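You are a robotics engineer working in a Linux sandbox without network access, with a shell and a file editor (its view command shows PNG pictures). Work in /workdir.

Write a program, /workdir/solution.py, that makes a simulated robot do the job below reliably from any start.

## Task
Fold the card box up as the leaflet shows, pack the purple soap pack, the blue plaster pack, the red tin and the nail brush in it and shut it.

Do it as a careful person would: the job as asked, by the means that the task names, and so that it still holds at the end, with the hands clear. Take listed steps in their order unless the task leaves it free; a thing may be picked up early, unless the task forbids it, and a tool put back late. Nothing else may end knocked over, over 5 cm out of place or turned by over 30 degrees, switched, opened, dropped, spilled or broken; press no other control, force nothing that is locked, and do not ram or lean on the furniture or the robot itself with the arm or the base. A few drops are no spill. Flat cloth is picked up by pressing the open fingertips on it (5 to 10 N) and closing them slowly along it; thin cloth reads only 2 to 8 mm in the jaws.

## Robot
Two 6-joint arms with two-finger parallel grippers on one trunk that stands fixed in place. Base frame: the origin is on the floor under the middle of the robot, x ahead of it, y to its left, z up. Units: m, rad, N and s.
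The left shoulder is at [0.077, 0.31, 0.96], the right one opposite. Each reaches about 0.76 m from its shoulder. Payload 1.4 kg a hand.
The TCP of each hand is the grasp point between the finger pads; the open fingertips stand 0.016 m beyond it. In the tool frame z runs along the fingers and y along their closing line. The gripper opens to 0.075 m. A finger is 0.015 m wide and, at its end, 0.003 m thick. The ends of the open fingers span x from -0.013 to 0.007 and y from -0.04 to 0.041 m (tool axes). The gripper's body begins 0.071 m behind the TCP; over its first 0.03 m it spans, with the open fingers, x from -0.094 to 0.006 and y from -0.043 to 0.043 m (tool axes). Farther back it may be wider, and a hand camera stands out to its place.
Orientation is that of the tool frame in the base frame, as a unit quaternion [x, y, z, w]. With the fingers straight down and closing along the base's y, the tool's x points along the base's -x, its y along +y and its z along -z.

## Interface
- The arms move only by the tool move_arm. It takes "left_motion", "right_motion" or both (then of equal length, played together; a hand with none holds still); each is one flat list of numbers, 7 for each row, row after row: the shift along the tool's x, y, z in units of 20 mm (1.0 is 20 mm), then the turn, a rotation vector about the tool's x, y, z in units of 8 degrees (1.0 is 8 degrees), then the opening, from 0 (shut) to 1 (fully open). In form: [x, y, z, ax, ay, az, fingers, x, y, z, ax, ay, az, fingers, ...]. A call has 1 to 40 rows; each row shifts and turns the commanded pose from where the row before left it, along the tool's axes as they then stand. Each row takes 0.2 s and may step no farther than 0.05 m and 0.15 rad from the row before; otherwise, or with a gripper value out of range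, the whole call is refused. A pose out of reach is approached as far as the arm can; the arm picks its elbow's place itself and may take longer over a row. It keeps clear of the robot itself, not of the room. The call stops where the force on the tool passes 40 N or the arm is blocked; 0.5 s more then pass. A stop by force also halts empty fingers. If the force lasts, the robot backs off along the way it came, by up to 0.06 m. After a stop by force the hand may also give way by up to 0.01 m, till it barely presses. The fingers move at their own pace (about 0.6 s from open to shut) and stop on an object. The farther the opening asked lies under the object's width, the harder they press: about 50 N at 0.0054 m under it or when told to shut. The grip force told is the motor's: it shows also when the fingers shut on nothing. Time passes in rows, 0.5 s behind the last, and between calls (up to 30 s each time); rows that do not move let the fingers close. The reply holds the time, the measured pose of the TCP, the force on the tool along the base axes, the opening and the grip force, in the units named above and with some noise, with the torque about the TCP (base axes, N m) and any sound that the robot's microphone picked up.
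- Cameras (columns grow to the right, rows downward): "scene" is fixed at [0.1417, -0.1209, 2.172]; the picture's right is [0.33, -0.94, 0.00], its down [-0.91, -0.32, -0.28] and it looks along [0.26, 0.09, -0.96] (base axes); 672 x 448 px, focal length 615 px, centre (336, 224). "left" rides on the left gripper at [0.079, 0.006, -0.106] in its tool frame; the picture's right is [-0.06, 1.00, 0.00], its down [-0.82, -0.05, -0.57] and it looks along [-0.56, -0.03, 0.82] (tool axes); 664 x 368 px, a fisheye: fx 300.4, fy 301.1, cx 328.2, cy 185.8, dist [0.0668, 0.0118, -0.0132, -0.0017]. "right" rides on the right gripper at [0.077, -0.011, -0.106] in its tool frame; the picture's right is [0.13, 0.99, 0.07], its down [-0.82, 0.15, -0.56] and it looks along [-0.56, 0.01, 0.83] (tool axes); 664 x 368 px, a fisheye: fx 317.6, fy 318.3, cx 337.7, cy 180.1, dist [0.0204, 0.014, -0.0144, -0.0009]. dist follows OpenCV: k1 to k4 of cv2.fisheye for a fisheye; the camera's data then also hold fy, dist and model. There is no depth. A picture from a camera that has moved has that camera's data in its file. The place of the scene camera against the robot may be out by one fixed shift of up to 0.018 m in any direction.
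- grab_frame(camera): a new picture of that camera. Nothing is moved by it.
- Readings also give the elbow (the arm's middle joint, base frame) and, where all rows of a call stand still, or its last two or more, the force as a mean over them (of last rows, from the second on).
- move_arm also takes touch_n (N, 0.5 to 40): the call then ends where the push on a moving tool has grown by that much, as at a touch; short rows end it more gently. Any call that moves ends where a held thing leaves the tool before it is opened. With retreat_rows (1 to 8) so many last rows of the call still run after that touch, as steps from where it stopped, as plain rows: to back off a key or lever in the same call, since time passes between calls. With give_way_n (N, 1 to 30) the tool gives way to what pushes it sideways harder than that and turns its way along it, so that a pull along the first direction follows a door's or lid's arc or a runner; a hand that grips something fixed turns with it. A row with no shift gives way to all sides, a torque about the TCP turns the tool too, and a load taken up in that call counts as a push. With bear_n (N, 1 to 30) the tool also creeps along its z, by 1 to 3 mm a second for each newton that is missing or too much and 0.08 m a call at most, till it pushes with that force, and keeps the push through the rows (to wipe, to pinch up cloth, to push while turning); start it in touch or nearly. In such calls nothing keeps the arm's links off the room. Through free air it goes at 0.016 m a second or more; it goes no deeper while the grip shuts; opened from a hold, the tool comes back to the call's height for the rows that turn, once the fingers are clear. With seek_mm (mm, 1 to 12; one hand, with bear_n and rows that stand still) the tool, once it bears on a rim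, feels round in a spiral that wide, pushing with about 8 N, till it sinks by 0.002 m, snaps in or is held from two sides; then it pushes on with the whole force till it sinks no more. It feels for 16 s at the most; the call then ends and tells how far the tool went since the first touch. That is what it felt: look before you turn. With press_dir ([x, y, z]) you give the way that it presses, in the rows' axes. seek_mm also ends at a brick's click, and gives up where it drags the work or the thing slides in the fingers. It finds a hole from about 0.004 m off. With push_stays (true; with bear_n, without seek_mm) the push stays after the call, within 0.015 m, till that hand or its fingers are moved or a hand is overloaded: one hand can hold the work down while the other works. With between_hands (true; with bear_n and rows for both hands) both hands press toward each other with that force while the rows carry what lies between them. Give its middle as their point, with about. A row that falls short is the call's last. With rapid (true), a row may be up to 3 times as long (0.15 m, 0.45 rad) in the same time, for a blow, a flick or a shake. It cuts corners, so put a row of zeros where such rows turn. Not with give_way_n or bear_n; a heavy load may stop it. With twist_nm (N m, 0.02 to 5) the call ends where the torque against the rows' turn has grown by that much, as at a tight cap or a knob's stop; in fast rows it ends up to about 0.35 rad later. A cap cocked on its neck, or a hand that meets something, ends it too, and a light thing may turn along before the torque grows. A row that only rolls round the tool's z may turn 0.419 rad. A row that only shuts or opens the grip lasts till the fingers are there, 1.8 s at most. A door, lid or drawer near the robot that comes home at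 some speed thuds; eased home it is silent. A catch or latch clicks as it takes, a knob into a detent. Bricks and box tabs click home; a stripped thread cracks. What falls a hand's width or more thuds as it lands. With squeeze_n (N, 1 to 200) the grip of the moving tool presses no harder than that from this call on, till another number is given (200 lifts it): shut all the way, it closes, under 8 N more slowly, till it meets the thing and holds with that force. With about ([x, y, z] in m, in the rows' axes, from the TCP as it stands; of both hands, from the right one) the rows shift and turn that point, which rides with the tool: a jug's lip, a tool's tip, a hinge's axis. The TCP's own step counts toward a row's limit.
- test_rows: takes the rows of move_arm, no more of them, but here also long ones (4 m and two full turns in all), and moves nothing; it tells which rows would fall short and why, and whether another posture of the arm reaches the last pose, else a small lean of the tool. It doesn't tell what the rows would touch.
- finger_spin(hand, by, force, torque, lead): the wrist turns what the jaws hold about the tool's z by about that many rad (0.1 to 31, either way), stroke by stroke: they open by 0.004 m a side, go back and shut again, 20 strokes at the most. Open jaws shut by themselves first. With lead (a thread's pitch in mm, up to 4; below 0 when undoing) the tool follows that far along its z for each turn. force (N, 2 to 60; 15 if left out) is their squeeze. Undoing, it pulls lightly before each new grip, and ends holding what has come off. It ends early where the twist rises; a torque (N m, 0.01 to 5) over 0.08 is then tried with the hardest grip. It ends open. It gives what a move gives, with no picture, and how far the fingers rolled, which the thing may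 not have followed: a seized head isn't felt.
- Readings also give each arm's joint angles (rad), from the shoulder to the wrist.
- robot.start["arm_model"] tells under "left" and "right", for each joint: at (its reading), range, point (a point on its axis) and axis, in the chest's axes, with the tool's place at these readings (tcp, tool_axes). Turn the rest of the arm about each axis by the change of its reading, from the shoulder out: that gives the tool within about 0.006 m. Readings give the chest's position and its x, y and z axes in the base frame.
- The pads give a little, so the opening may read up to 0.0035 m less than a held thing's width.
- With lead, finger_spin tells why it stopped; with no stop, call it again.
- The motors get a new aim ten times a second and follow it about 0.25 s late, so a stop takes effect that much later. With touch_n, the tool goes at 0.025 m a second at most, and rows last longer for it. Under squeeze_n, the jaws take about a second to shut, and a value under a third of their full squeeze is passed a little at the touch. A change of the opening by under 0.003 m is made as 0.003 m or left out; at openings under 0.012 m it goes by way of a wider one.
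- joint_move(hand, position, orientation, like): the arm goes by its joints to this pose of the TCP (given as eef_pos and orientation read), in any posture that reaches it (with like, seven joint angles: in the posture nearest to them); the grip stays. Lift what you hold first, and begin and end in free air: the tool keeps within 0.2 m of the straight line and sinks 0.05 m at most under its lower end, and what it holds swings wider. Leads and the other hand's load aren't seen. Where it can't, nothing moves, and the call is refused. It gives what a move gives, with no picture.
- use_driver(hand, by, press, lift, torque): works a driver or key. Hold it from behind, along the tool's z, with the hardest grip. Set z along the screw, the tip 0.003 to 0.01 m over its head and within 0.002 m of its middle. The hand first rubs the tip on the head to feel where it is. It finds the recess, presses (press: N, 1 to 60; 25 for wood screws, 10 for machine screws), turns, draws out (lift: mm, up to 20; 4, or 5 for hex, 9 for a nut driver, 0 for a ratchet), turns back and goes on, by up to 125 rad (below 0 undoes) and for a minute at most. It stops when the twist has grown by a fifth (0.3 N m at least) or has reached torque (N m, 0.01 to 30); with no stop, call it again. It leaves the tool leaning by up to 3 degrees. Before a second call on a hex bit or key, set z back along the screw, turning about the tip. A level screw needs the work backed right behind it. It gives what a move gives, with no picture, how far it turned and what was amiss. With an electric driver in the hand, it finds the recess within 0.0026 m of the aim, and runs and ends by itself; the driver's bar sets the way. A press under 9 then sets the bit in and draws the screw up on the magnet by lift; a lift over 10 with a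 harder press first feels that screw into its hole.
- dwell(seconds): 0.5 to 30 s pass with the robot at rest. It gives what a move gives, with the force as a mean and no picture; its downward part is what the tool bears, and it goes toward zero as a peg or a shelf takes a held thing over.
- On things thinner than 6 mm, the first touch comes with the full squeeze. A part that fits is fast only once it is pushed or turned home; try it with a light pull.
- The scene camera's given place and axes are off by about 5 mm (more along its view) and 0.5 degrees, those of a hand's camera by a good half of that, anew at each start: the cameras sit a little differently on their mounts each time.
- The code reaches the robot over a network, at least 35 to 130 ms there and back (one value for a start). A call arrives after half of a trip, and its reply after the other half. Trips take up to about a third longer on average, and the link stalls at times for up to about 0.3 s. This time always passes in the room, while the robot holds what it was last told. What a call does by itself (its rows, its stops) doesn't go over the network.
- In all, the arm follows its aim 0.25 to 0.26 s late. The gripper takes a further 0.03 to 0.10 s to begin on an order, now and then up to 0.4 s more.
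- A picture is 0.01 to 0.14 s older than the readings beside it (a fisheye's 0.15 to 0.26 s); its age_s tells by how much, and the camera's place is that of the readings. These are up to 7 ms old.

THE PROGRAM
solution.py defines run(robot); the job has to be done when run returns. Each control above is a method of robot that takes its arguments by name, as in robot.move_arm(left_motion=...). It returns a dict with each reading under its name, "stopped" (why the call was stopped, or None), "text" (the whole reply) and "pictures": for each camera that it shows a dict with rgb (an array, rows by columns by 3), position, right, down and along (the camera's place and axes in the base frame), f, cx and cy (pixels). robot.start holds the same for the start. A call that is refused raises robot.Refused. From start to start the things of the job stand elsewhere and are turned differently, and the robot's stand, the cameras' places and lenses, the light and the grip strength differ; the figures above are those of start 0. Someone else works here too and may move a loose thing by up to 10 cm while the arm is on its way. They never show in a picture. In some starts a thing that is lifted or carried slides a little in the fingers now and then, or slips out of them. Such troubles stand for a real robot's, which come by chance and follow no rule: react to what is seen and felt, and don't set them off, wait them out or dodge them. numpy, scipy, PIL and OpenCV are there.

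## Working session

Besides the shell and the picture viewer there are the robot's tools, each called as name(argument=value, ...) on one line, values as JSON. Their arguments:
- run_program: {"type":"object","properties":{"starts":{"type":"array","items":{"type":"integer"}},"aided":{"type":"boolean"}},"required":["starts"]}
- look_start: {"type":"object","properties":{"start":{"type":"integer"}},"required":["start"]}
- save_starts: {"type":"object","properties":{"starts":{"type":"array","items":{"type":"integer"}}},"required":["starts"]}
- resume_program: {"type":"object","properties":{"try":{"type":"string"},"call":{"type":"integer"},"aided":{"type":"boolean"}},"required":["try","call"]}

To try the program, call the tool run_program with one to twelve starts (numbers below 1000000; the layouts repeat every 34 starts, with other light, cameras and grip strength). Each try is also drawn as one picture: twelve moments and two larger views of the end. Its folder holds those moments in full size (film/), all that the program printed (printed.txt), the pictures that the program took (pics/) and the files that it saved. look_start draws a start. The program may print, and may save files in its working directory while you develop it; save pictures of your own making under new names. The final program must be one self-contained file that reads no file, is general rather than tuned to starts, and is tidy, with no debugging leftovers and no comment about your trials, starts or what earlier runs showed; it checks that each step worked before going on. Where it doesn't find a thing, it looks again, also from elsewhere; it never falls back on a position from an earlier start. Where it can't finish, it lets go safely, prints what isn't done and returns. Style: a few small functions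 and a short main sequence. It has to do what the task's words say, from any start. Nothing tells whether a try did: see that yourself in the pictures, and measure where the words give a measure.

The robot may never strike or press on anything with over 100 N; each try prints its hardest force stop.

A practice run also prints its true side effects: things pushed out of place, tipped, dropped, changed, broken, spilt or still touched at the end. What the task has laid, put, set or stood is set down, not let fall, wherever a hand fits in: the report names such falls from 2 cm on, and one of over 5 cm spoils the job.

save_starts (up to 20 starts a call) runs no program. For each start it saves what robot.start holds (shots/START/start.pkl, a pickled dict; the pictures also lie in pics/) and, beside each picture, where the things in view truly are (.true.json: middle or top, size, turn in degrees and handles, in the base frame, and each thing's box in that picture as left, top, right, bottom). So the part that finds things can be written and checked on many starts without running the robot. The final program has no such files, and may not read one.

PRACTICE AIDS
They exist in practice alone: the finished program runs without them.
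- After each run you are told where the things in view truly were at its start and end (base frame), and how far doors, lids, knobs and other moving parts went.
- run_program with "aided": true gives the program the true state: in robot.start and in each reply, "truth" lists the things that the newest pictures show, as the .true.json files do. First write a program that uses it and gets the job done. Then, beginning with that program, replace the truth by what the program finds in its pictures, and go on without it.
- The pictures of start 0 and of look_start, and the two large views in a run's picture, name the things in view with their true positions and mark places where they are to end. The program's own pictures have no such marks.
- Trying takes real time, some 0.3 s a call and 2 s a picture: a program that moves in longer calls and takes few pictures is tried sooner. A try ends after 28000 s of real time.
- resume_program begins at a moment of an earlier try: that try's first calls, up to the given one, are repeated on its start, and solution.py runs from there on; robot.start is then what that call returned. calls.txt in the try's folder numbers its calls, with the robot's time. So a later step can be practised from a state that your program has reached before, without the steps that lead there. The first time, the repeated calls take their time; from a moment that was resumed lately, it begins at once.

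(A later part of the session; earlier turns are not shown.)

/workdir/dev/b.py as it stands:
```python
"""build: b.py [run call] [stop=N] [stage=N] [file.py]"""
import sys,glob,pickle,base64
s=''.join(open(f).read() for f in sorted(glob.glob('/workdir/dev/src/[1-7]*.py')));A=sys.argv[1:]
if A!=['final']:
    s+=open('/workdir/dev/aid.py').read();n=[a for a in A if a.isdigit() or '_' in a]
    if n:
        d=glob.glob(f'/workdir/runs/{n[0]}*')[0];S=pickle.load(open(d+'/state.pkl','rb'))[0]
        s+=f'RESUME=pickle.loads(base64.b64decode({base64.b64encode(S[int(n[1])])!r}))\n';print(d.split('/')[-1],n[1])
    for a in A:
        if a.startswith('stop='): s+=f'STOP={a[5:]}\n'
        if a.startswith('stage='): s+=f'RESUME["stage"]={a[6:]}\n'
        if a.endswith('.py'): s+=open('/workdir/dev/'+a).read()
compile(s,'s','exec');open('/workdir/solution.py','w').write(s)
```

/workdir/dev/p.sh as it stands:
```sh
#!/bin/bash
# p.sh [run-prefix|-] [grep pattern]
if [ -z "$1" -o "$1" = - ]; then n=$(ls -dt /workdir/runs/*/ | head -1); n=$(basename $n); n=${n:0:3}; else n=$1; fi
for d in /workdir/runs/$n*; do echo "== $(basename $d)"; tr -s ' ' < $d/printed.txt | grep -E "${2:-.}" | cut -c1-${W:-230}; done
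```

```bash
cd /workdir; W=150 dev/p.sh - | sed -n '20,150p'
```

```text
 roll_front #488 fr=86 ri=58 in=81 s+=88 e+-=89 e--=89 |r 1,-71,36 e-1,1,0 F0,2,0 w24.2
 >> #489 stopped in row 4 (right hand): the held thing left the tool; the commanded pose is now the measured one
 roll_front #490 fr=88 ri=70 in=85 e--=90 |l -4,28,2 e-3,-3,0 F0,-1,-10 w1.6
 roll_front #491 fr=89 ri=73 in=90 e+-=90 |r -1,-69,3 e-1,3,-4 F0,1,-4 w23.9
 roll_front #491 |r -1,-69,3 e-1,3,-4 F0,1,-4 w23.9
 roll_front #492 |r -1,-70,2 e0,0,-1 F0,0,0 w23.9
 roll_front #493 fr=90 ri=71 in=109 |r 0,-77,2 e0,1,-2 F0,0,-1 w8.6
 look #500 moved 2,1/0 z744.5 BAD err 2,1/0.4 ri=86(71) in=90(109) 1s
 press #501 box=436,-50/1 |l -55,-76,61 e-5,1,-6 F0,2,1 w1.6
 press #502 box=436,-50/2 |l -52,-78,56 e-2,-1,1 F0,1,-5 w1.0
 seat_tabs #503 |l -49,-79,56 e1,-2,1 F0,1,-9 w0.8
 >> #504 heard: click, click
 grip #504 box=436,-51/2 ri=81 in=98 li=-1 s+=89 s-=89 |r -2,-78,3 e0,1,-2 F0,0,-1 w12.5
 lift #505 box=436,-52/2 |l -53,-73,107 e0,1,-4 F0,0,0 w1.6
 release #506 box=436,-49/2 li=0 |r -3,-80,77 e-1,-1,-3 F0,0,1 w74.6
 look #516 moved -2,-1/0 z744.9 fr~91 in~135 BAD err 1,0/0.0 ri=65(81) in=135(98) e+-=83(90) e--=85(90) 1s
STAGE 15 tip_over ba t1169 #516 box=436,-49/2 fr=90 ri=81 in=98 s+=89 e++=95 e+-=90 s-=89 w-=44 e-+=96 e--=90
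 SLIDE 428,-51/0 > 480,-90/34
 chose __init__ r s- 0 0 1 sc14 0s
 look #521 moved -1,0/-0 z746.5 BAD err 0,-1/0.2 ri=60(81) 1s
 take #522 |r -98,2,25 e-2,2,-1 F0,-1,-2 w37.7
 grip #523 box=434,-49/2 s-=90 |r -98,2,25 e-1,2,-1 F0,-1,-2 w2.1
 lead #524 box=490,-91/34 |r -28,-94,25 e1,-1,-2 F0,0,0 w2.1
 release #525 box=490,-91/35 |r -100,0,75 e-3,0,-2 F0,0,0 w30.2
 look #530 moved -2,-3/-1 z745.0 BAD err 0,-1/-0.3 ri=72(81) in=103(98) e+-=82(90) e--=83(90) 1s
 chose __init__ r s- -20 -30 1 sc14 29s
 look #535 moved -1,4/-0 z744.1 BAD err 0,4/0.1 ri=76(81) in=106(98) e+-=83(90) e--=81(90) 1s
 take #536 |r -98,18,15 e-2,-2,-1 F0,1,-1 w36.1
 grip #537 box=489,-92/34 |r -97,19,15 e0,-1,-1 F0,0,0 w2.1
 lead #538 box=447,-31/36t80 ba=80 e++=94 s-=91 e-+=95 |r -96,87,66 e0,0,2 F-1,0,-2 w2.1
 lead #540 box=468,-70/34t48 ba=48 |r -100,52,57 e-3,-1,0 F0,0,-2 w2.1
 lead #541 box=485,-98/33 ba=34 s-=92 |r -102,18,16 e-5,-2,-1 F0,1,-1 w2.1
 release #542 |r -98,-7,66 e-2,2,-2 F0,-1,1 w30.2
 look #547 moved -7,-8/-1 z746.0 ba~38 s+~90 s-~90 BAD err 0,-1/0.7 ri=70(81) in=119(98) ba=38(34) li=-5(-0) e+-=82(90) e--=82(90) 3s
STAGE 16 twist w+ 120 t1245 #547 box=485,-98/33 fr=90 ri=81 in=98 ba=34 s+=89 e++=94 e+-=90 s-=92 w-=44 e-+=95 e--=90
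 chose __init__ l w+ 0 -50 1 sc14 pin 0,0,2 0s
 look #552 moved -1,0/-0 z745.4 err -1,-1/0.2 ba=38(34) li=-6(-0) e+-=82(90) e--=83(90) 1s
 press #553 |r -2,2,12 e-2,2,-2 F0,0,0 w2.6
 press #554 |r 0,2,4 e0,2,2 F0,0,-12 w2.6
 look #559 moved 4,2/0 z745.3 BAD err 3,1/0.4 e+-=79(90) e--=78(90) 1s
 take #560 |l 110,208,70 e0,1,-2 F0,0,0 w62.7
 grip #561 box=485,-98/34 ba=20 w+=49 |l 105,207,73 e-5,1,1 F0,0,-2 w2.6
 lead #562 ba=32 w+=68 |l 97,197,90 e-3,6,-4 F1,-1,3 w2.1
 release #563 w+=56 |l 111,206,134 e-1,0,-3 F0,0,2 w30.2
 travel #564 li=-2 |l 152,560,260 e-2,-1,1 F0,0,0 w30.2
 look #570 moved -2,5/1 z744.3 w+~57 err 1,4/0.1 ri=74(81) in=102(98) e+-=84(90) e--=85(90) 1s
STAGE 18 twist fl 135 t1288 #570 box=485,-98/34 fr=90 ri=81 in=98 ba=32 li=-2 s+=89 w+=56 e++=94 e+-=90 s-=92 w-=44 e-+=95 e--=90
 SLIDE 473,-95/33 > 440,-60/2
 chose __init__ r s- 0 0 1 sc14 0s
 look #575 moved 0,-3/-0 z744.2 BAD err 1,2/0.2 ri=64(81) in=103(98) e+-=85(90) e--=83(90) 1s
 take #576 |r -97,2,26 e-1,2,0 F0,-1,-2 w35.6
 grip #577 box=483,-98/34t1 s-=91 |r -96,2,26 e0,2,0 F0,-1,-1 w2.1
 lead #578 box=447,-70/3t1 |r -97,96,27 e-5,-1,1 F1,0,0 w2.1
 release #579 box=447,-70/3 |r -97,-4,73 e-2,-1,-2 F0,0,0 w29.9
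 look #584 moved -2,-13/-0 z744.2 BAD err 1,-1/0.3 in=113(98) e+-=83(90) e--=84(90) 1s
 chose __init__ l fl 30 -40 1 sc14 pin 0,0,2 20s
 look #589 moved 1,2/-0 z743.7 BAD err 3,1/0.3 ri=71(81) e+-=82(90) e--=82(90) 1s
 press #590 |r -2,-1,12 e-2,-1,-1 F1,0,1 w1.8
 press #591 |r 0,-2,5 e0,-2,4 F0,0,-12 w1.6
 look #596 moved -2,1/-0 z743.0 BAD err 1,2/0.2 ri=71(81) e--=81(90) 1s
 take #597 ba=31 |l -33,279,102 e-3,1,-3 F0,0,1 w62.1
 grip #598 box=447,-69/3 ba=23 li=0 fl=54 |l -30,275,104 e0,-4,0 F-1,1,1 w2.1
 lead #599 box=446,-68/3 fl=77 |l -33,254,124 e-3,2,1 F2,0,-3 w2.1
 release #600 ba=29 fl=66 |l -61,243,157 e-1,1,-1 F0,0,0 w30.2
 look #607 moved -1,0/0 z742.9 fl~66 BAD err 0,0/0.7 in=113(98) e+-=83(90) e--=84(90) 1s
STAGE 19 flatten w+ 160 t1356 #607 box=446,-68/3 fr=90 ri=81 in=98 ba=29 fl=66 s+=89 w+=56 e++=94 e+-=90 s-=91 w-=44 e-+=95 e--=90
 chose flatten l 0 80 40 0 sc14 pin -50,170,2 0s
 look #612 moved 2,2/-0 z743.1 err 3,1/0.3 ri=76(81) e+-=82(90) e--=83(90) 1s
 press #613 box=445,-58/3t28 li=-1 fl=65 |r -55,169,11 e-5,-1,-2 F1,0,-1 w1.8
 press #614 box=446,-57/3t29 li=0 |r -52,172,9 e-2,2,7 F4,1,-16 w1.3
 look #619 moved 2,0/0 z743.2 BAD err 4,-6/0.6 ri=77(81) e+-=85(90) 1s
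 flatten #620 |l 139,227,12 e-7,2,-7 F0,0,0 w0.0
 flatten #621 w+=130 |l 80,228,16 e11,3,3 F-4,-1,-2 w0.0
 insist #622 |l 80,227,17 e11,2,3 F-4,-1,-4 w0.0
 insist #623 w+=138 |l 78,227,14 e8,2,1 F-5,-1,-5 w0.0
 insist #624 w+=160 |l 70,227,11 e1,2,-3 F-5,0,-5 w0.0
 flatten #626 w+=104 |l 129,225,71 e-3,0,-5 F0,0,-1 w0.0
 lift #628 box=447,-68/3 ba=31 |r -55,173,76 e-2,0,-3 F1,0,-1 w1.8
 look #633 moved -10,-17/-2 z746.4 w+~115 ti~19 BAD err -7,-16/-1.4 ri=72(81) ba=47(31) fl=69(65) s+=98(89) w+=115(104) s-=80(91) e-+=90(95) e--=85(90
STAGE 20 flatten w- 160 t1425 #633 box=447,-68/3 fr=90 ri=81 in=98 ba=31 fl=65 s+=89 w+=104 e++=94 e+-=90 s-=91 w-=44 e-+=95 e--=90
 SLIDE 432,-86/0 > 440,-60/-6
 chose __init__ r s- 0 0 1 sc14 0s
 look #638 moved 7,8/2 z744.9 BAD err 1,-8/-0.0 ri=75(81) in=103(98) w+=107(104) e+-=85(90) e-+=91(95) e--=84(90) 1s
 take #639 |r -97,1,27 e-1,1,0 F0,0,0 w35.9
 grip #640 box=446,-68/3t1 |r -97,1,26 e0,1,0 F0,0,0 w2.1
 lead #641 box=452,-47/-3t1 |r -91,33,27 e-3,-3,1 F0,1,0 w2.1
 release #642 box=452,-47/-3 |r -94,2,71 e-2,-3,-3 F0,0,1 w30.2
 look #647 moved 2,10/2 z745.5 BAD err 0,-1/0.4 ri=66(81) in=106(98) ba=25(31) li=7(-0) e+-=83(90) e-+=91(95) e--=85(90) 1s
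 chose flatten l -15 60 40 0 sc14 pin 50,170,2 44s
 look #652 moved 1,3/0 z746.3 BAD err 1,1/0.5 ri=70(81) in=108(98) ba=23(31) li=9(-0) s+=93(89) e+-=84(90) e-+=91(95) e--=81(90) 1s
 press #653 box=452,-37/-3t29 ba=29 li=-1 |r 48,168,10 e-2,-2,-3 F-1,-1,2 w2.3
 press #654 box=452,-36/-3t29 li=0 |r 49,169,6 e-1,-1,4 F-1,0,-12 w2.3
 look #659 moved -1,0/-0 z745.3 err 0,-6/0.4 1s
 flatten #660 |l -160,241,6 e-5,1,-2 F1,0,0 w0.0
 flatten #661 w-=137 |l -81,240,13 e-12,0,0 F3,0,-2 w0.0
 insist #662 w-=144 |l -80,240,12 e-11,0,-2 F4,0,-4 w0.0
 insist #663 w-=145 |l -80,240,12 e-11,0,-2 F4,0,-5 w0.0
 insist #664 w-=151 |l -79,240,10 e-9,0,-3 F5,0,-6 w0.0
 insist #665 w-=158 |l -78,240,8 e-9,0,-6 F5,0,-6 w0.0
 flatten #667 w-=104 |l -134,238,74 e-2,-2,-1 F1,1,3 w0.0
 look #674 moved 0,0/-0 z745.1 w-~103 ti~28 BAD err 0,-19/0.2 ri=76(81) e+-=81(90) e-+=92(95) e--=86(90) 1s
STAGE 21 pack soap t1545 #674 box=452,-36/-3t29 fr=90 ri=81 in=98 ba=29 fl=65 s+=89 w+=104 e++=94 e+-=90 s-=91 w-=104 e-+=95 e--=90
END t1545 #674 box=452,-36/-3t29 fr=90 ri=81 in=98 ba=29 fl=65 s+=89 w+=104 e++=94 e+-=90 s-=91 w-=104 e-+=95 e--=90
 
```

```bash
cd /workdir/dev
./py b.py 081 674
```

```text
081_start84 674
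```

resume_program(try="081_start84", call=674, aided=true)

```text
start 84: the program ran to its end; ended at 2102 s after 301 calls; force stops 0; side effects: none; picture: runs/082_start84/film.png
truly, at the start (base frame, m): card box middle [0.412, -0.129, 0.742], turned 1.0 degrees; purple soap pack middle [0.484, 0.269, 0.752], turned 66.0 degrees; card box inside top [0.412, -0.127, 0.744], turned 1.0 degrees; blue plaster pack middle [0.373, -0.433, 0.75], turned -16.0 degrees; red tin middle [0.596, 0.329, 0.75], turned -70.0 degrees; nail brush middle [0.553, -0.408, 0.752], turned 9.0 degrees; card box wall top middle [0.414, -0.265, 0.742], turned to -0.0 degrees (shut 90.0, open 0.0); card box inner wall middle [0.414, -0.294, 0.742], turned to -0.0 degrees (shut 90.0, open 0.0); card box front wall middle [0.413, -0.236, 0.742], turned to -0.0 degrees (shut 90.0, open 0.0); card box left front ear middle [0.291, -0.238, 0.742], turned to -0.0 degrees (shut 90.0, open 0.0); card box left side middle [0.29, -0.131, 0.742], turned to 0.0 degrees (shut 90.0, open 0.0); card box right front ear middle [0.535, -0.235, 0.742], turned to -0.0 degrees (shut 90.0, open 0.0); card box right side middle [0.534, -0.128, 0.742], turned to 0.0 degrees (shut 90.0, open 0.0); card box back wall middle [0.411, -0.022, 0.742], turned to -0.0 degrees (shut 90.0, open 0.0); card box left back ear middle [0.289, -0.024, 0.742], turned to 0.0 degrees (shut 90.0, open 0.0); card box lid flap middle [0.408, 0.178, 0.742], turned to 0.0 degrees (shut 90.0, open 0.0)
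truly, at the end (base frame, m): card box wall top middle [0.446, -0.134, 0.794], turned to 80.7 degrees (shut 90.0, open 0.0)
truly, parts that move: card box wall top turns from 90 (shut) to 0 (open) degrees: -0 at the start, -0 to 91.8 on the way, 80.7 at the end; card box inner wall turns from 90 (shut) to 0 (open) degrees: -0 at the start, -0 to 109.2 on the way, 98.4 at the end; card box front wall turns from 90 (shut) to 0 (open) degrees: -0 at the start, -0 to 89.9 on the way, 89.5 at the end; card box left front ear turns from 90 (shut) to 0 (open) degrees: -0 at the start, -0 to 91.8 on the way, 89.6 at the end; card box left side turns from 90 (shut) to 0 (open) degrees: 0 at the start, 0 to 91.5 on the way, 91.1 at the end; card box right front ear turns from 90 (shut) to 0 (open) degrees: -0 at the start, -0 to 102 on the way, 89.6 at the end; card box right side turns from 90 (shut) to 0 (open) degrees: 0 at the start, 0 to 92 on the way, 89.4 at the end; card box back wall turns from 90 (shut) to 0 (open) degrees: -0 at the start, -0.2 to 90.6 on the way, 87.7 at the end
```

```bash
cd /workdir; W=150 dev/p.sh - | sed -E 's/(ri|in|e\+-|e--)=[0-9-]+\([0-9-]+\) ?//g' | head -150
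```

```text
== 082_start84
RESUMED #675 box=452,-36/-3t29 fr=90 ri=81 in=98 ba=29 fl=65 s+=89 w+=104 e++=94 e+-=90 s-=91 w-=104 e-+=95 e--=90 271.35939112063477
STAGE 21 pack soap t1545 #676 box=452,-36/-3t29 fr=90 ri=81 in=98 ba=29 fl=65 s+=89 w+=104 e++=94 e+-=90 s-=91 w-=104 e-+=95 e--=90
 travel #677 soap=509,445,752/1 plas=373,-433,750/-16 tin=596,329,750/-70 nail=553,-408,752/9 |r -4,1,78 e-4,1,-3 F0,0,2 w2.3
 look #681 moved 1,-1/-0 z744.8 BAD err 2,-10/0.0 e-+=91(95) 1s
 press #682 box=452,-47/-3 ba=31 |r -5,2,12 e-5,2,-2 F1,0,0 w2.3
 press #683 |r -4,1,2 e-4,1,1 F1,0,-3 w2.3
 look #689 moved -2,-2/0 z743.3 err -1,-1/0.3 ba=27(31) li=4(-0) e-+=91(95) 1s
 look #694 moved 1,0/0 z743.4 BAD err 1,-1/0.4 1s
 set_down #696 |l 30,496,32 e-5,-1,-3 F0,0,1 w74.9
 settle #697 |l 38,498,36 e3,1,2 F0,0,-2 w74.9
 settle #698 |l 33,496,31 e-2,-1,-3 F0,0,1 w74.9
 settle #699 |l 33,496,32 e-2,-2,-3 F0,0,1 w74.9
 settle #700 |l 31,496,32 e-3,-1,-2 F0,0,1 w74.9
 set_down #701 |l 31,495,6 e-3,-2,-2 F0,0,2 w74.9
 settle #702 |l 30,496,3 e-5,-1,-4 F0,0,3 w74.9
 settle #703 |l 32,497,6 e-2,0,-2 F0,0,1 w74.9
 settle #704 |l 32,497,6 e-2,0,-2 F0,0,1 w74.9
 settle #705 |l 32,497,6 e-2,0,-2 F0,0,1 w74.9
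 grip #706 soap=508,447,753/2 |l 34,498,7 e-1,1,0 F1,0,-2 w47.6
 set_down #707 soap=405,-65,813/-93t1 |l -45,-21,68 e-3,0,-6 F0,0,1 w47.6
 settle #708 soap=405,-65,815/-93t1 |l -44,-21,70 e-2,0,-5 F0,0,-1 w47.6
 settle #709 soap=406,-65,814/-93 |l -43,-20,69 e-1,1,-6 F0,0,1 w47.6
 settle #710 soap=407,-65,819/-93 |l -43,-21,75 e-1,0,0 F0,0,0 w47.6
 set_down #711 soap=403,-61,756/-92t1 |l -47,-17,10 e-5,5,2 F1,-1,-3 w47.6
 grip #712 soap=403,-61,755/-92 |l -47,-17,12 e-5,5,3 F1,-1,-3 w56.7
 set_down #713 |l -42,-21,70 e0,0,-4 F0,0,-1 w56.7
STAGE 22 pack plas t1603 #713 box=452,-47/-3 fr=90 ri=81 in=98 ba=31 fl=65 s+=89 w+=104 e++=94 e+-=90 s-=91 w-=104 e-+=95 e--=90
 look #719 moved 1,2/0 z742.8 BAD err 2,1/0.4 ba=27(31) li=3(-0) fl=69(65) 1s
 set_down #721 |r -63,-389,35 e-2,0,0 F0,0,-1 w74.9
 settle #722 |r -61,-389,34 e0,-1,-1 F0,0,1 w74.9
 set_down #723 |r -62,-388,9 e-1,0,1 F0,0,1 w74.9
 grip #724 |r -62,-388,7 e-1,0,-1 F0,0,2 w41.6
 set_down #725 plas=488,-78,815/-3t1 |r 36,-29,71 e-3,-1,-4 F0,0,2 w41.6
 settle #726 plas=489,-78,816/-3t1 |r 37,-28,72 e-2,0,-3 F0,0,1 w41.6
 settle #727 plas=492,-77,819/-3 |r 39,-27,75 e0,1,0 F0,0,-1 w41.6
 set_down #728 plas=486,-79,753/-3 |r 35,-31,10 e-4,-3,2 F0,0,0 w41.6
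 grip #729 |r 35,-30,5 e-4,-2,-3 F0,0,1 w50.7
 set_down #730 |r 36,-29,68 e-3,-1,-5 F0,0,0 w50.7
STAGE 23 pack tin t1638 #730 box=452,-47/-3 fr=90 ri=81 in=98 ba=31 fl=65 s+=89 w+=104 e++=94 e+-=90 s-=91 w-=104 e-+=95 e--=90
 look #736 moved 0,-4/-0 z744.0 err 1,-3/0.3 fl=69(65) 1s
 set_down #738 |l 116,388,29 e-6,0,-5 F0,0,0 w74.6
 settle #739 |l 121,387,31 e-1,-1,-3 F0,0,-1 w74.6
 settle #740 |l 124,389,32 e2,1,-2 F-1,0,1 w74.6
 settle #741 |l 123,389,31 e1,1,-3 F-1,0,1 w74.6
 settle #742 |l 120,389,35 e-1,1,1 F0,0,0 w74.6
 set_down #743 |l 118,388,4 e-4,0,-3 F0,0,1 w74.6
 settle #744 |l 117,388,2 e-5,0,-4 F0,0,1 w74.6
 settle #745 |l 123,388,8 e2,-1,1 F0,0,-1 w74.6
 settle #746 |l 117,389,0 e-5,1,-6 F0,0,1 w74.6
 settle #747 |l 118,389,4 e-3,1,-3 F0,0,0 w74.6
 grip #748 tin=589,330,750/-70 |l 118,389,4 e-3,1,-3 F0,0,0 w46.5
 settle #749 |l 118,389,4 e-3,1,-3 F0,0,0 w46.5
 settle #750 tin=593,329,754/-70t1 |l 122,388,7 e1,0,1 F0,0,0 w46.5
 set_down #751 tin=500,-11,838/-119t1 |l 47,43,91 e-5,0,-7 F1,0,0 w46.5
 settle #752 tin=504,-15,843/-120t1 |l 52,40,96 e0,-3,-2 F0,0,-1 w46.5
 settle #753 tin=506,-15,844/-120t1 |l 55,40,97 e2,-2,0 F0,0,0 w46.5
 settle #754 tin=502,-10,838/-120 |l 50,44,91 e-3,1,-6 F0,0,0 w46.5
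 settle #755 tin=509,-16,849/-119t2 |l 58,39,103 e5,-4,6 F0,0,-2 w46.5
 set_down #756 tin=501,-8,753/-119 |l 49,46,7 e-4,3,-2 F1,0,-1 w46.5
 grip #757 |l 50,45,3 e-3,3,-5 F0,0,-1 w55.4
 set_down #758 |l 52,43,72 e-1,1,-2 F0,0,-1 w55.4
STAGE 24 pack nail t1689 #758 box=452,-47/-3 fr=90 ri=81 in=98 ba=31 fl=65 s+=89 w+=104 e++=94 e+-=90 s-=91 w-=104 e-+=95 e--=90
 look #764 moved 1,5/0 z743.2 BAD err 3,2/0.5 ba=27(31) li=4(-0) fl=70(65) e++=89(94) 1s
 set_down #766 |r 112,-357,31 e-4,-1,-4 F1,0,-1 w66.8
 settle #767 |r 116,-355,30 e0,1,-5 F0,0,0 w66.8
 settle #768 |r 117,-356,37 e1,1,3 F0,0,1 w66.8
 settle #769 |r 113,-355,35 e-3,1,0 F0,0,1 w66.8
 settle #770 |r 116,-356,36 e0,0,1 F0,0,-2 w66.8
 set_down #771 |r 113,-355,7 e-2,1,-1 F0,0,0 w66.8
 settle #772 |r 116,-355,6 e1,1,-1 F0,0,0 w66.8
 settle #773 |r 115,-355,6 e0,1,-2 F0,0,0 w66.8
 settle #774 |r 113,-354,6 e-3,2,-2 F0,0,0 w66.8
 settle #775 |r 112,-355,6 e-3,1,-2 F0,0,0 w66.8
 grip #776 nail=553,-406,752/9 |r 112,-355,6 e-3,1,-2 F0,0,0 w29.9
 settle #777 nail=555,-407,752/9 |r 114,-355,6 e-2,1,-2 F0,0,0 w29.9
 settle #778 nail=555,-408,752/9 |r 114,-356,7 e-1,0,-1 F0,0,0 w29.9
 set_down #779 nail=429,-1,839/-2t1 |r -33,46,93 e-2,0,-2 F0,0,-1 w29.9
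 settle #780 nail=429,-2,838/-3t1 |r -33,44,93 e-2,-2,-3 F0,0,0 w29.9
 settle #781 nail=432,0,838/-3t1 |r -30,46,93 e1,0,-3 F0,0,0 w29.9
 settle #782 nail=432,0,841/-3t1 |r -31,47,95 e0,1,-1 F0,0,1 w29.9
 set_down #783 nail=428,-3,755/-3t1 |r -34,43,10 e-3,-3,1 F1,1,-3 w29.9
 grip #784 box=452,-48/-3 e-+=90 soap=402,-65,755/-93 tin=501,-9,753/-119 nail=428,1,755/-2 |r -33,44,6 e-2,-2,-3 F0,0,0 w39.0
 set_down #785 soap=402,-66,755/-93 nail=428,0,755/-2 |r -32,46,70 e-1,0,-3 F0,0,-1 w39.0
STAGE 25 shut t1737 #785 box=452,-48/-3 fr=90 ri=81 in=98 ba=31 fl=65 s+=89 w+=104 e++=94 e+-=90 s-=91 w-=104 e-+=90 e--=90
 chose swing_lid l 70 -20 1 sc14 0s
 chose swing_lid r 35 0 60 sc14 0s
 look #790 moved -1,0/-0 z743.6 err 1,2/0.5 ba=27(31) li=4(-0) fl=69(65) e-+=94(90) 1s
 look #795 moved 0,0/-0 z743.7 err 1,2/0.4 li=3(-0) e-+=94(90) 1s
 swing_lid #796 |r -1,-87,24 e-1,-1,-1 F0,0,0 w0.0
 swing_lid #797 ba=65 li=3 plas=486,-80,753/-3 |l -3,141,67 e-3,0,-3 F0,0,0 w73.3
 swing_lid #798 ba=91 li=22 w+=103 w-=103 e-+=94 |l -1,70,75 e-1,-2,5 F0,-3,-1 w73.3 |r -1,-87,23 e-1,-1,-2 F0,3,0 w0.0
 swing_lid #799 li=41 e++=95 e-+=95 soap=402,-66,756/-93 plas=486,-80,754/-3 tin=501,-10,754/-120 nail=428,0,756/-3 |l 1,61,69 e1,-2,4 F0,-4,-2 w73.1 
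 swing_lid #800 box=452,-49/-3 li=56 soap=402,-66,755/-93 plas=486,-81,753/-3 tin=501,-10,753/-120 nail=428,0,755/-3 |l 1,55,63 e1,-2,3 F0,-4,-2 w73.3
 swing_lid #801 box=452,-48/-3 plas=486,-80,753/-3 |l 2,56,62 e2,-1,3 F0,0,-3 w73.3 |r -1,-87,23 e-1,-1,-2 F0,0,0 w0.0
 swing_lid #802 li=57 |r -3,-106,71 e-3,0,-4 F0,0,1 w0.0
 chose tuck_flap r 15 -1 sc14 0s
 travel #803 box=452,-49/-3 fl=64 |r -4,-33,141 e-4,-1,-7 F0,0,2 w59.8
 look #807 moved 2,-4/-1 z743.0 BAD err 3,-1/0.1 ba=87(91) li=63(57) e-+=86(95) 1s
 tuck_flap #808 li=63 |r -5,-53,108 e-5,3,-2 F1,0,-1 w59.8 |l -2,60,63 e1,-1,2 F0,0,1 w73.3
 tuck_flap #809 ba=90 li=68 fl=110 |r -2,-31,89 e-2,3,1 F1,4,-2 w60.1 |l -3,58,63 e0,-2,2 F0,-3,2 w73.3
 tuck_flap #810 ba=91 li=74 fl=111 |r -2,-32,75 e-2,5,-1 F1,3,0 w60.1 |l -2,58,63 e1,-2,3 F0,-3,2 w73.6
 tuck_flap #811 li=80 fl=110 |r -2,-33,62 e-2,6,-2 F0,2,0 w60.1 |l -2,58,63 e1,-2,3 F0,-3,2 w73.6
 tuck_flap #812 ba=90 li=78 fl=96 soap=402,-67,755/-93 |r 0,-44,69 e0,4,-1 F0,-1,0 w59.8 |l -3,58,63 e0,-2,2 F0,1,2 w73.3
 tuck_flap #813 box=452,-50/-3 ba=88 li=63 fl=76 soap=402,-68,755/-93 |r 0,-46,111 e0,-4,-4 F0,1,-3 w59.8 |l -3,58,63 e0,-2,2 F0,1,2 w73.3
 release #814 ba=86 li=65 fl=75 |l -23,96,101 e1,-2,-1 F-1,2,2 w73.3
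 travel #815 box=452,-51/-3 ba=65 li=51 fl=66 |r -128,-427,268 e0,2,1 F0,-1,1 w59.8
 look #820 plas=486,-82,753/-3 tin=501,-11,753/-120 nail=428,-2,755/-3 moved -2,-5/-0 z746.3 li~78 ba~30 BAD err 1,-4/-0.4 ba=30(
STAGE 25 shut t1798 #820 box=452,-51/-3 fr=90 ri=81 in=98 ba=65 li=51 fl=66 s+=89 w+=103 e++=95 e+-=90 s-=91 w-=103 e-+=95 e--=90
 chose swing_lid l 70 0 1 sc14 0s
 chose swing_lid r 35 0 60 sc14 0s
 travel #821 ba=50 li=43 |r -1,-109,72 e-1,-3,-3 F0,1,0 w0.0
 look #825 e++=90 moved 1,6/0 z746.0 BAD err 2,1/0.2 ba=62(50) li=52(43) s+=93(89) 1s
 look #830 moved -2,0/0 z744.7 err 0,1/0.3 1s
 swing_lid #831 |r -1,-90,23 e-1,-4,-2 F0,1,-1 w0.0
 swing_lid #832 |l -2,146,66 e-2,0,-3 F-1,1,0 w73.3
 swing_lid #833 ba=87 li=46 tin=501,-12,753/-120 |l -3,70,65 e-3,-1,-5 F-1,-2,0 w73.3 |r -2,-86,22 e-2,0,-3 F0,3,1 w0.0
 swing_lid #834 box=452,-51/-4 ba=90 soap=403,-68,755/-93 plas=487,-83,753/-3 tin=502,-12,753/-120 nail=429,-2,755/-3 |l 1,60,66 e1,-2,2 F-1,-2,-1 w73
 swing_lid #835 li=56 |l 0,55,61 e0,-2,2 F0,-3,-1 w73.3 |r -2,-86,22 e-2,0,-3 F0,3,1 w0.0
 swing_lid #836 ba=87 li=63 |l 1,57,59 e1,0,0 F0,0,-2 w73.3 |r -2,-87,22 e-2,-1,-3 F0,0,0 w0.0
 swing_lid #837 ba=86 li=64 |r -2,-107,73 e-2,-1,-2 F0,0,1 w0.0
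 chose tuck_flap r 15 -1 sc14 0s
 travel #838 ba=85 li=65 |r -5,-32,143 e-5,0,-5 F1,0,2 w60.3
 look #842 moved 1,2/-1 z744.5 err 1,3/-0.1 fr=96(90) li=61(65) s+=84(89) e-+=87(95) 1s
 tuck_flap #843 li=69 |r -3,-54,108 e-3,2,-2 F1,0,-2 w60.3 |l -1,57,59 e1,2,-1 F0,0,1 w73.3
 tuck_flap #844 li=71 fl=108 e-+=93 |r -1,-30,90 e-1,4,2 F0,4,-3 w60.3 |l -2,56,59 e0,0,-1 F0,-4,1 w73.3
 tuck_flap #845 ba=86 li=78 fl=112 e-+=91 |r -2,-30,74 e-2,7,-2 F0,2,1 w60.3 |l -2,55,59 e-1,-1,-1 F0,-3,2 w73.3
 tuck_flap #846 ba=87 li=83 |r -2,-32,61 e-2,6,-2 F0,2,2 w60.3 |l -2,55,59 e-1,-1,-1 F0,-3,2 w73.3
 tuck_flap #847 li=81 fl=93 |r -2,-46,68 e-2,1,-1 F0,0,1 w60.3 |l -2,56,59 e0,0,0 F0,0,1 w73.3
 tuck_flap #848 box=452,-51/-3 ba=86 li=66 fl=75 |r -1,-47,111 e-1,-5,-4 F0,1,-3 w60.3 |l -2,56,59 e0,0,0 F0,0,1 w73.3
 release #849 ba=84 li=67 fl=74 |l -3,94,102 e-1,-1,-3 F0,1,1 w73.3
 travel #850 box=452,-52/-3 ba=62 li=52 fl=66 |r -123,-430,270 e0,2,5 F1,-1,-1 w60.3
 look #855 nail=429,-3,755/-3 moved 1,-7/0 z746.3 li~76 ba~27 BAD err 2,-3/-0.5 ba=27(62) li=76(52) fl=90(66) s-=87(91
STAGE 25 shut t1862 #855 box=452,-52/-3 fr=90 ri=81 in=98 ba=62 li=52 fl=66 s+=89 w+=103 e++=90 e+-=90 s-=91 w-=103 e-+=91 e--=90
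 chose swing_lid l 70 0 1 sc14 0s
 chose swing_lid r 35 0 60 sc14 0s
 travel #856 ba=50 li=46 |r -3,-109,71 e-3,-3,-4 F0,1,0 w0.0
 look #860 e++=89 moved 0,5/0 z746.0 BAD err 2,2/0.0 ba=62(50) li=52(46) 1s
 look #865 moved -2,-3/0 z746.2 BAD err 0,-1/0.1 1s
 swing_lid #866 |r -4,-90,22 e-4,-4,-3 F0,2,-1 w0.0
 swing_lid #867 |l -1,147,64 e-1,-1,-5 F-2,1,1 w73.3
 swing_lid #868 box=452,-52/-4 ba=90 li=49 e++=90 soap=403,-69,755/-93 tin=502,-13,753/-120 |l -3,71,65 e-3,-1,-4 F-1,-2,0 w73.3 |r -3,-85,21 e-3,1,-4
 swing_lid #869 box=453,-52/-4 plas=487,-84,753/-4 |l 3,62,65 e3,-1,0 F-1,-3,-1 w73.3 |r -3,-85,21 e-3,1,-4 F0,2,1 w0.0
 swing_lid #870 li=58 nail=430,-3,755/-3 |l 1,56,58 e1,-1,-1 F-1,-3,0 w73.3 |r -3,-85,21 e-3,1,-4 F0,2,1 w0.0
 swing_lid #871 ba=87 li=64 nail=429,-3,755/-3 |l 0,58,57 e0,1,-3 F0,0,-1 w73.3 |r -2,-86,22 e-2,0,-3 F0,0,1 w0.0
 swing_lid #872 ba=86 li=65 |r -2,-106,72 e-2,0,-3 F1,0,0 w0.0
 chose tuck_flap r 15 -1 sc14 0s
 travel #873 li=66 fl=51 |r -2,-30,144 e-2,2,-4 F1,0,-2 w59.8
 look #877 moved 2,3/-1 z745.6 err 1,3/-0.1 li=62(66) fl=55(51) s-=86(91) e-+=86(91) 1s
 tuck_flap #878 ba=85 li=69 |r -3,-56,107 e-3,0,-2 F1,0,-2 w59.8 |l -3,57,57 e0,3,-3 F0,0,1 w73.3
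```

```bash
cd /workdir; W=150 dev/p.sh - | sed -E 's/(ri|in|e\+-|e--)=[0-9-]+\([0-9-]+\) ?//g; s/(soap|plas|tin|nail|box)=[^ ]+ //g' | sed -n '151,400p' | grep -v -E "swing_lid|chose" | cut -c1-125
```

```text
 tuck_flap #879 li=71 fl=108 |r 0,-29,90 e0,4,2 F0,4,-3 w60.1 |l -3,55,57 e0,1,-3 F0,-4,1 w73.6
 tuck_flap #880 ba=86 li=77 fl=112 |r -2,-32,74 e-2,5,-1 F1,3,-2 w60.1 |l -4,54,57 e-1,0,-3 F0,-3,2 w73.6
 tuck_flap #881 ba=87 li=82 fl=111 e-+=90 |r -2,-34,62 e-2,5,-2 F1,3,-1 w60.1 |l -4,54,57 e-1,0,-3 F0,-3,2 w73.6
 tuck_flap #882 li=80 fl=93 |r 0,-46,68 e0,1,-1 F0,0,-1 w59.8 |l -3,54,58 e0,0,-2 F0,1,2 w73.3
 tuck_flap #883 ba=86 li=65 fl=75 |r 0,-46,111 e0,-5,-4 F0,2,-4 w59.8 |l -2,55,58 e0,1,-2 F0,0,2 w73.3
 release #884 ba=84 li=66 fl=74 |l -3,93,101 e0,-1,-4 F0,1,1 w73.3
 travel #885 ba=62 li=53 fl=66 |r -119,-428,268 e2,2,3 F0,-1,1 w59.8
 look #890 moved -1,-7/1 z746.4 li~11 ba~78 BAD err 0,-2/1.1 ri=72(81
STAGE 25 shut t1926 #890 fr=90 ri=81 in=98 ba=62 li=53 fl=66 s+=89 w+=103 e++=90 e+-=90 s-=91 w-=103 e-+=90 e--=90
 travel #891 ba=51 li=47 |r 0,-109,73 e0,-3,-2 F1,1,0 w0.0
 look #895 e++=89 moved 1,4/-0 z745.8 BAD err 1,1/0.2 ba=61(51) li=55(47) w+=107(103) 1s
 look #900 moved -1,0/0 z745.0 BAD err 1,1/0.2 li=53(47) fl=72(66) w+=111(103) 1s
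 travel #908 fl=51 |r -2,-32,142 e-2,0,-6 F1,0,0 w59.5
 look #912 moved 1,1/-1 z745.1 err 1,2/-0.1 li=62(67) fl=55(51) s+=85(89) s-=86(91) e-+=86(90) 1s
 tuck_flap #913 li=70 |r -2,-55,108 e-2,1,-2 F1,0,-3 w59.5 |l -1,57,56 e0,2,-3 F0,0,2 w73.3
 tuck_flap #914 li=71 fl=108 |r 1,-29,90 e1,5,2 F1,4,-6 w59.8 |l -2,56,56 e0,0,-3 F0,-3,2 w73.3
 tuck_flap #915 ba=86 li=78 fl=111 |r 0,-30,74 e0,6,-2 F1,3,-2 w59.8 |l -2,55,56 e0,-1,-3 F0,-3,2 w73.3
 tuck_flap #916 ba=87 li=83 |r 0,-32,62 e0,6,-2 F1,3,-1 w59.8 |l -2,55,56 e0,-1,-3 F0,-3,2 w73.3
 tuck_flap #917 ba=86 li=81 fl=92 |r 2,-46,67 e2,2,-2 F0,1,-2 w59.5 |l -2,55,57 e-1,-1,-3 F0,1,2 w73.3
 tuck_flap #918 |r 0,-45,111 e0,-3,-5 F1,2,-4 w59.5 |l -2,55,57 e0,-1,-2 F0,1,2 w73.3
 release #919 ba=83 li=63 fl=75 |l -3,95,101 e-2,-1,-3 F0,1,2 w73.3
 travel #920 ba=62 li=53 fl=66 |r -122,-427,266 e-1,1,1 F1,-1,1 w59.5
 look #925 moved -1,-5/1 z746.3 li~12 ba~78 BAD err -1,-1/0.8 ba=78(62) li=12(5
STAGE 25 shut t1989 #925 fr=90 ri=81 in=98 ba=62 li=53 fl=66 s+=89 w+=103 e++=90 e+-=90 s-=91 w-=103 e-+=90 e--=90
 travel #926 ba=51 li=48 |r 0,-108,71 e0,-2,-4 F1,1,0 w0.0
 look #930 e++=89 moved 1,3/-0 z745.8 BAD err 1,1/0.1 ba=60(51) li=56(48) 1s
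 look #935 moved 0,0/-0 z745.0 BAD err 1,1/0.1 li=57(48) 1s
 travel #943 ba=84 li=67 fl=55 |r 1,-31,144 e1,2,-4 F1,0,-3 w60.3
 look #947 moved 0,2/-0 z744.8 err 1,3/0.0 li=62(67) s+=84(89) e-+=86(90) 1s
 tuck_flap #948 ba=85 li=69 |r -2,-54,108 e-2,2,-1 F1,0,-4 w60.3 |l 0,57,59 e1,2,-1 F0,0,1 w73.3
 tuck_flap #949 li=71 fl=109 |r 0,-28,92 e0,5,4 F1,4,-6 w60.6 |l 0,55,59 e0,0,-1 F0,-3,2 w73.6
 tuck_flap #950 ba=86 li=77 fl=112 |r -1,-30,75 e-1,7,-1 F1,3,-2 w60.6 |l -1,55,59 e0,-1,-1 F0,-3,2 w73.6
 tuck_flap #951 ba=87 li=82 |r -1,-32,63 e-1,7,0 F1,3,0 w60.6 |l 0,54,59 e0,-1,0 F0,-3,2 w73.6
 tuck_flap #952 ba=86 li=80 fl=92 |r 0,-45,69 e0,3,0 F1,0,-1 w60.3 |l 1,56,60 e1,1,0 F0,0,2 w73.3
 tuck_flap #953 |r 1,-44,112 e1,-2,-3 F1,2,-4 w60.3 |l 1,56,60 e1,1,0 F0,0,2 w73.3
 release #954 |l 0,95,100 e0,0,-4 F0,1,1 w73.3
 look #960 moved -1,-4/0 z745.2 li~81 ba~86 BAD err 0,0/0.4 e-+=87(90) 1s
STAGE 26 press_lid t2052 #960 fr=90 ri=81 in=98 ba=86 li=80 fl=92 s+=89 w+=103 e++=90 e+-=90 s-=91 w-=103 e-+=90 e--=90
 look #965 moved 1,1/-0 z744.6 err 1,1/0.2 w+=99(103) w-=96(103) e-+=87(90) 1s
 press #966 ba=87 li=87 fl=91 |r -3,-48,67 e-3,-3,3 F1,0,-5 w2.9
 press #967 ba=88 li=92 fl=88 |r -2,-48,55 e-2,-3,3 F1,0,-4 w2.9
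 insist #968 li=93 fl=87 |r -3,-48,53 e-3,-3,1 F0,0,-3 w2.9
 lift #970 |r -4,-48,120 e-1,0,-3 F1,0,-4 w2.9
 look #975 moved 0,-2/-0 z745.5 li~93 err 1,-1/0.1 s+=93(89) w+=97(103) e++=86(90) w-=96(103) e-+=86(90) 1s
END t2102 #975 fr=90 ri=81 in=98 ba=88 li=93 fl=87 s+=89 w+=103 e++=90 e+-=90 s-=91 w-=103 e-+=90 e--=90
 
```

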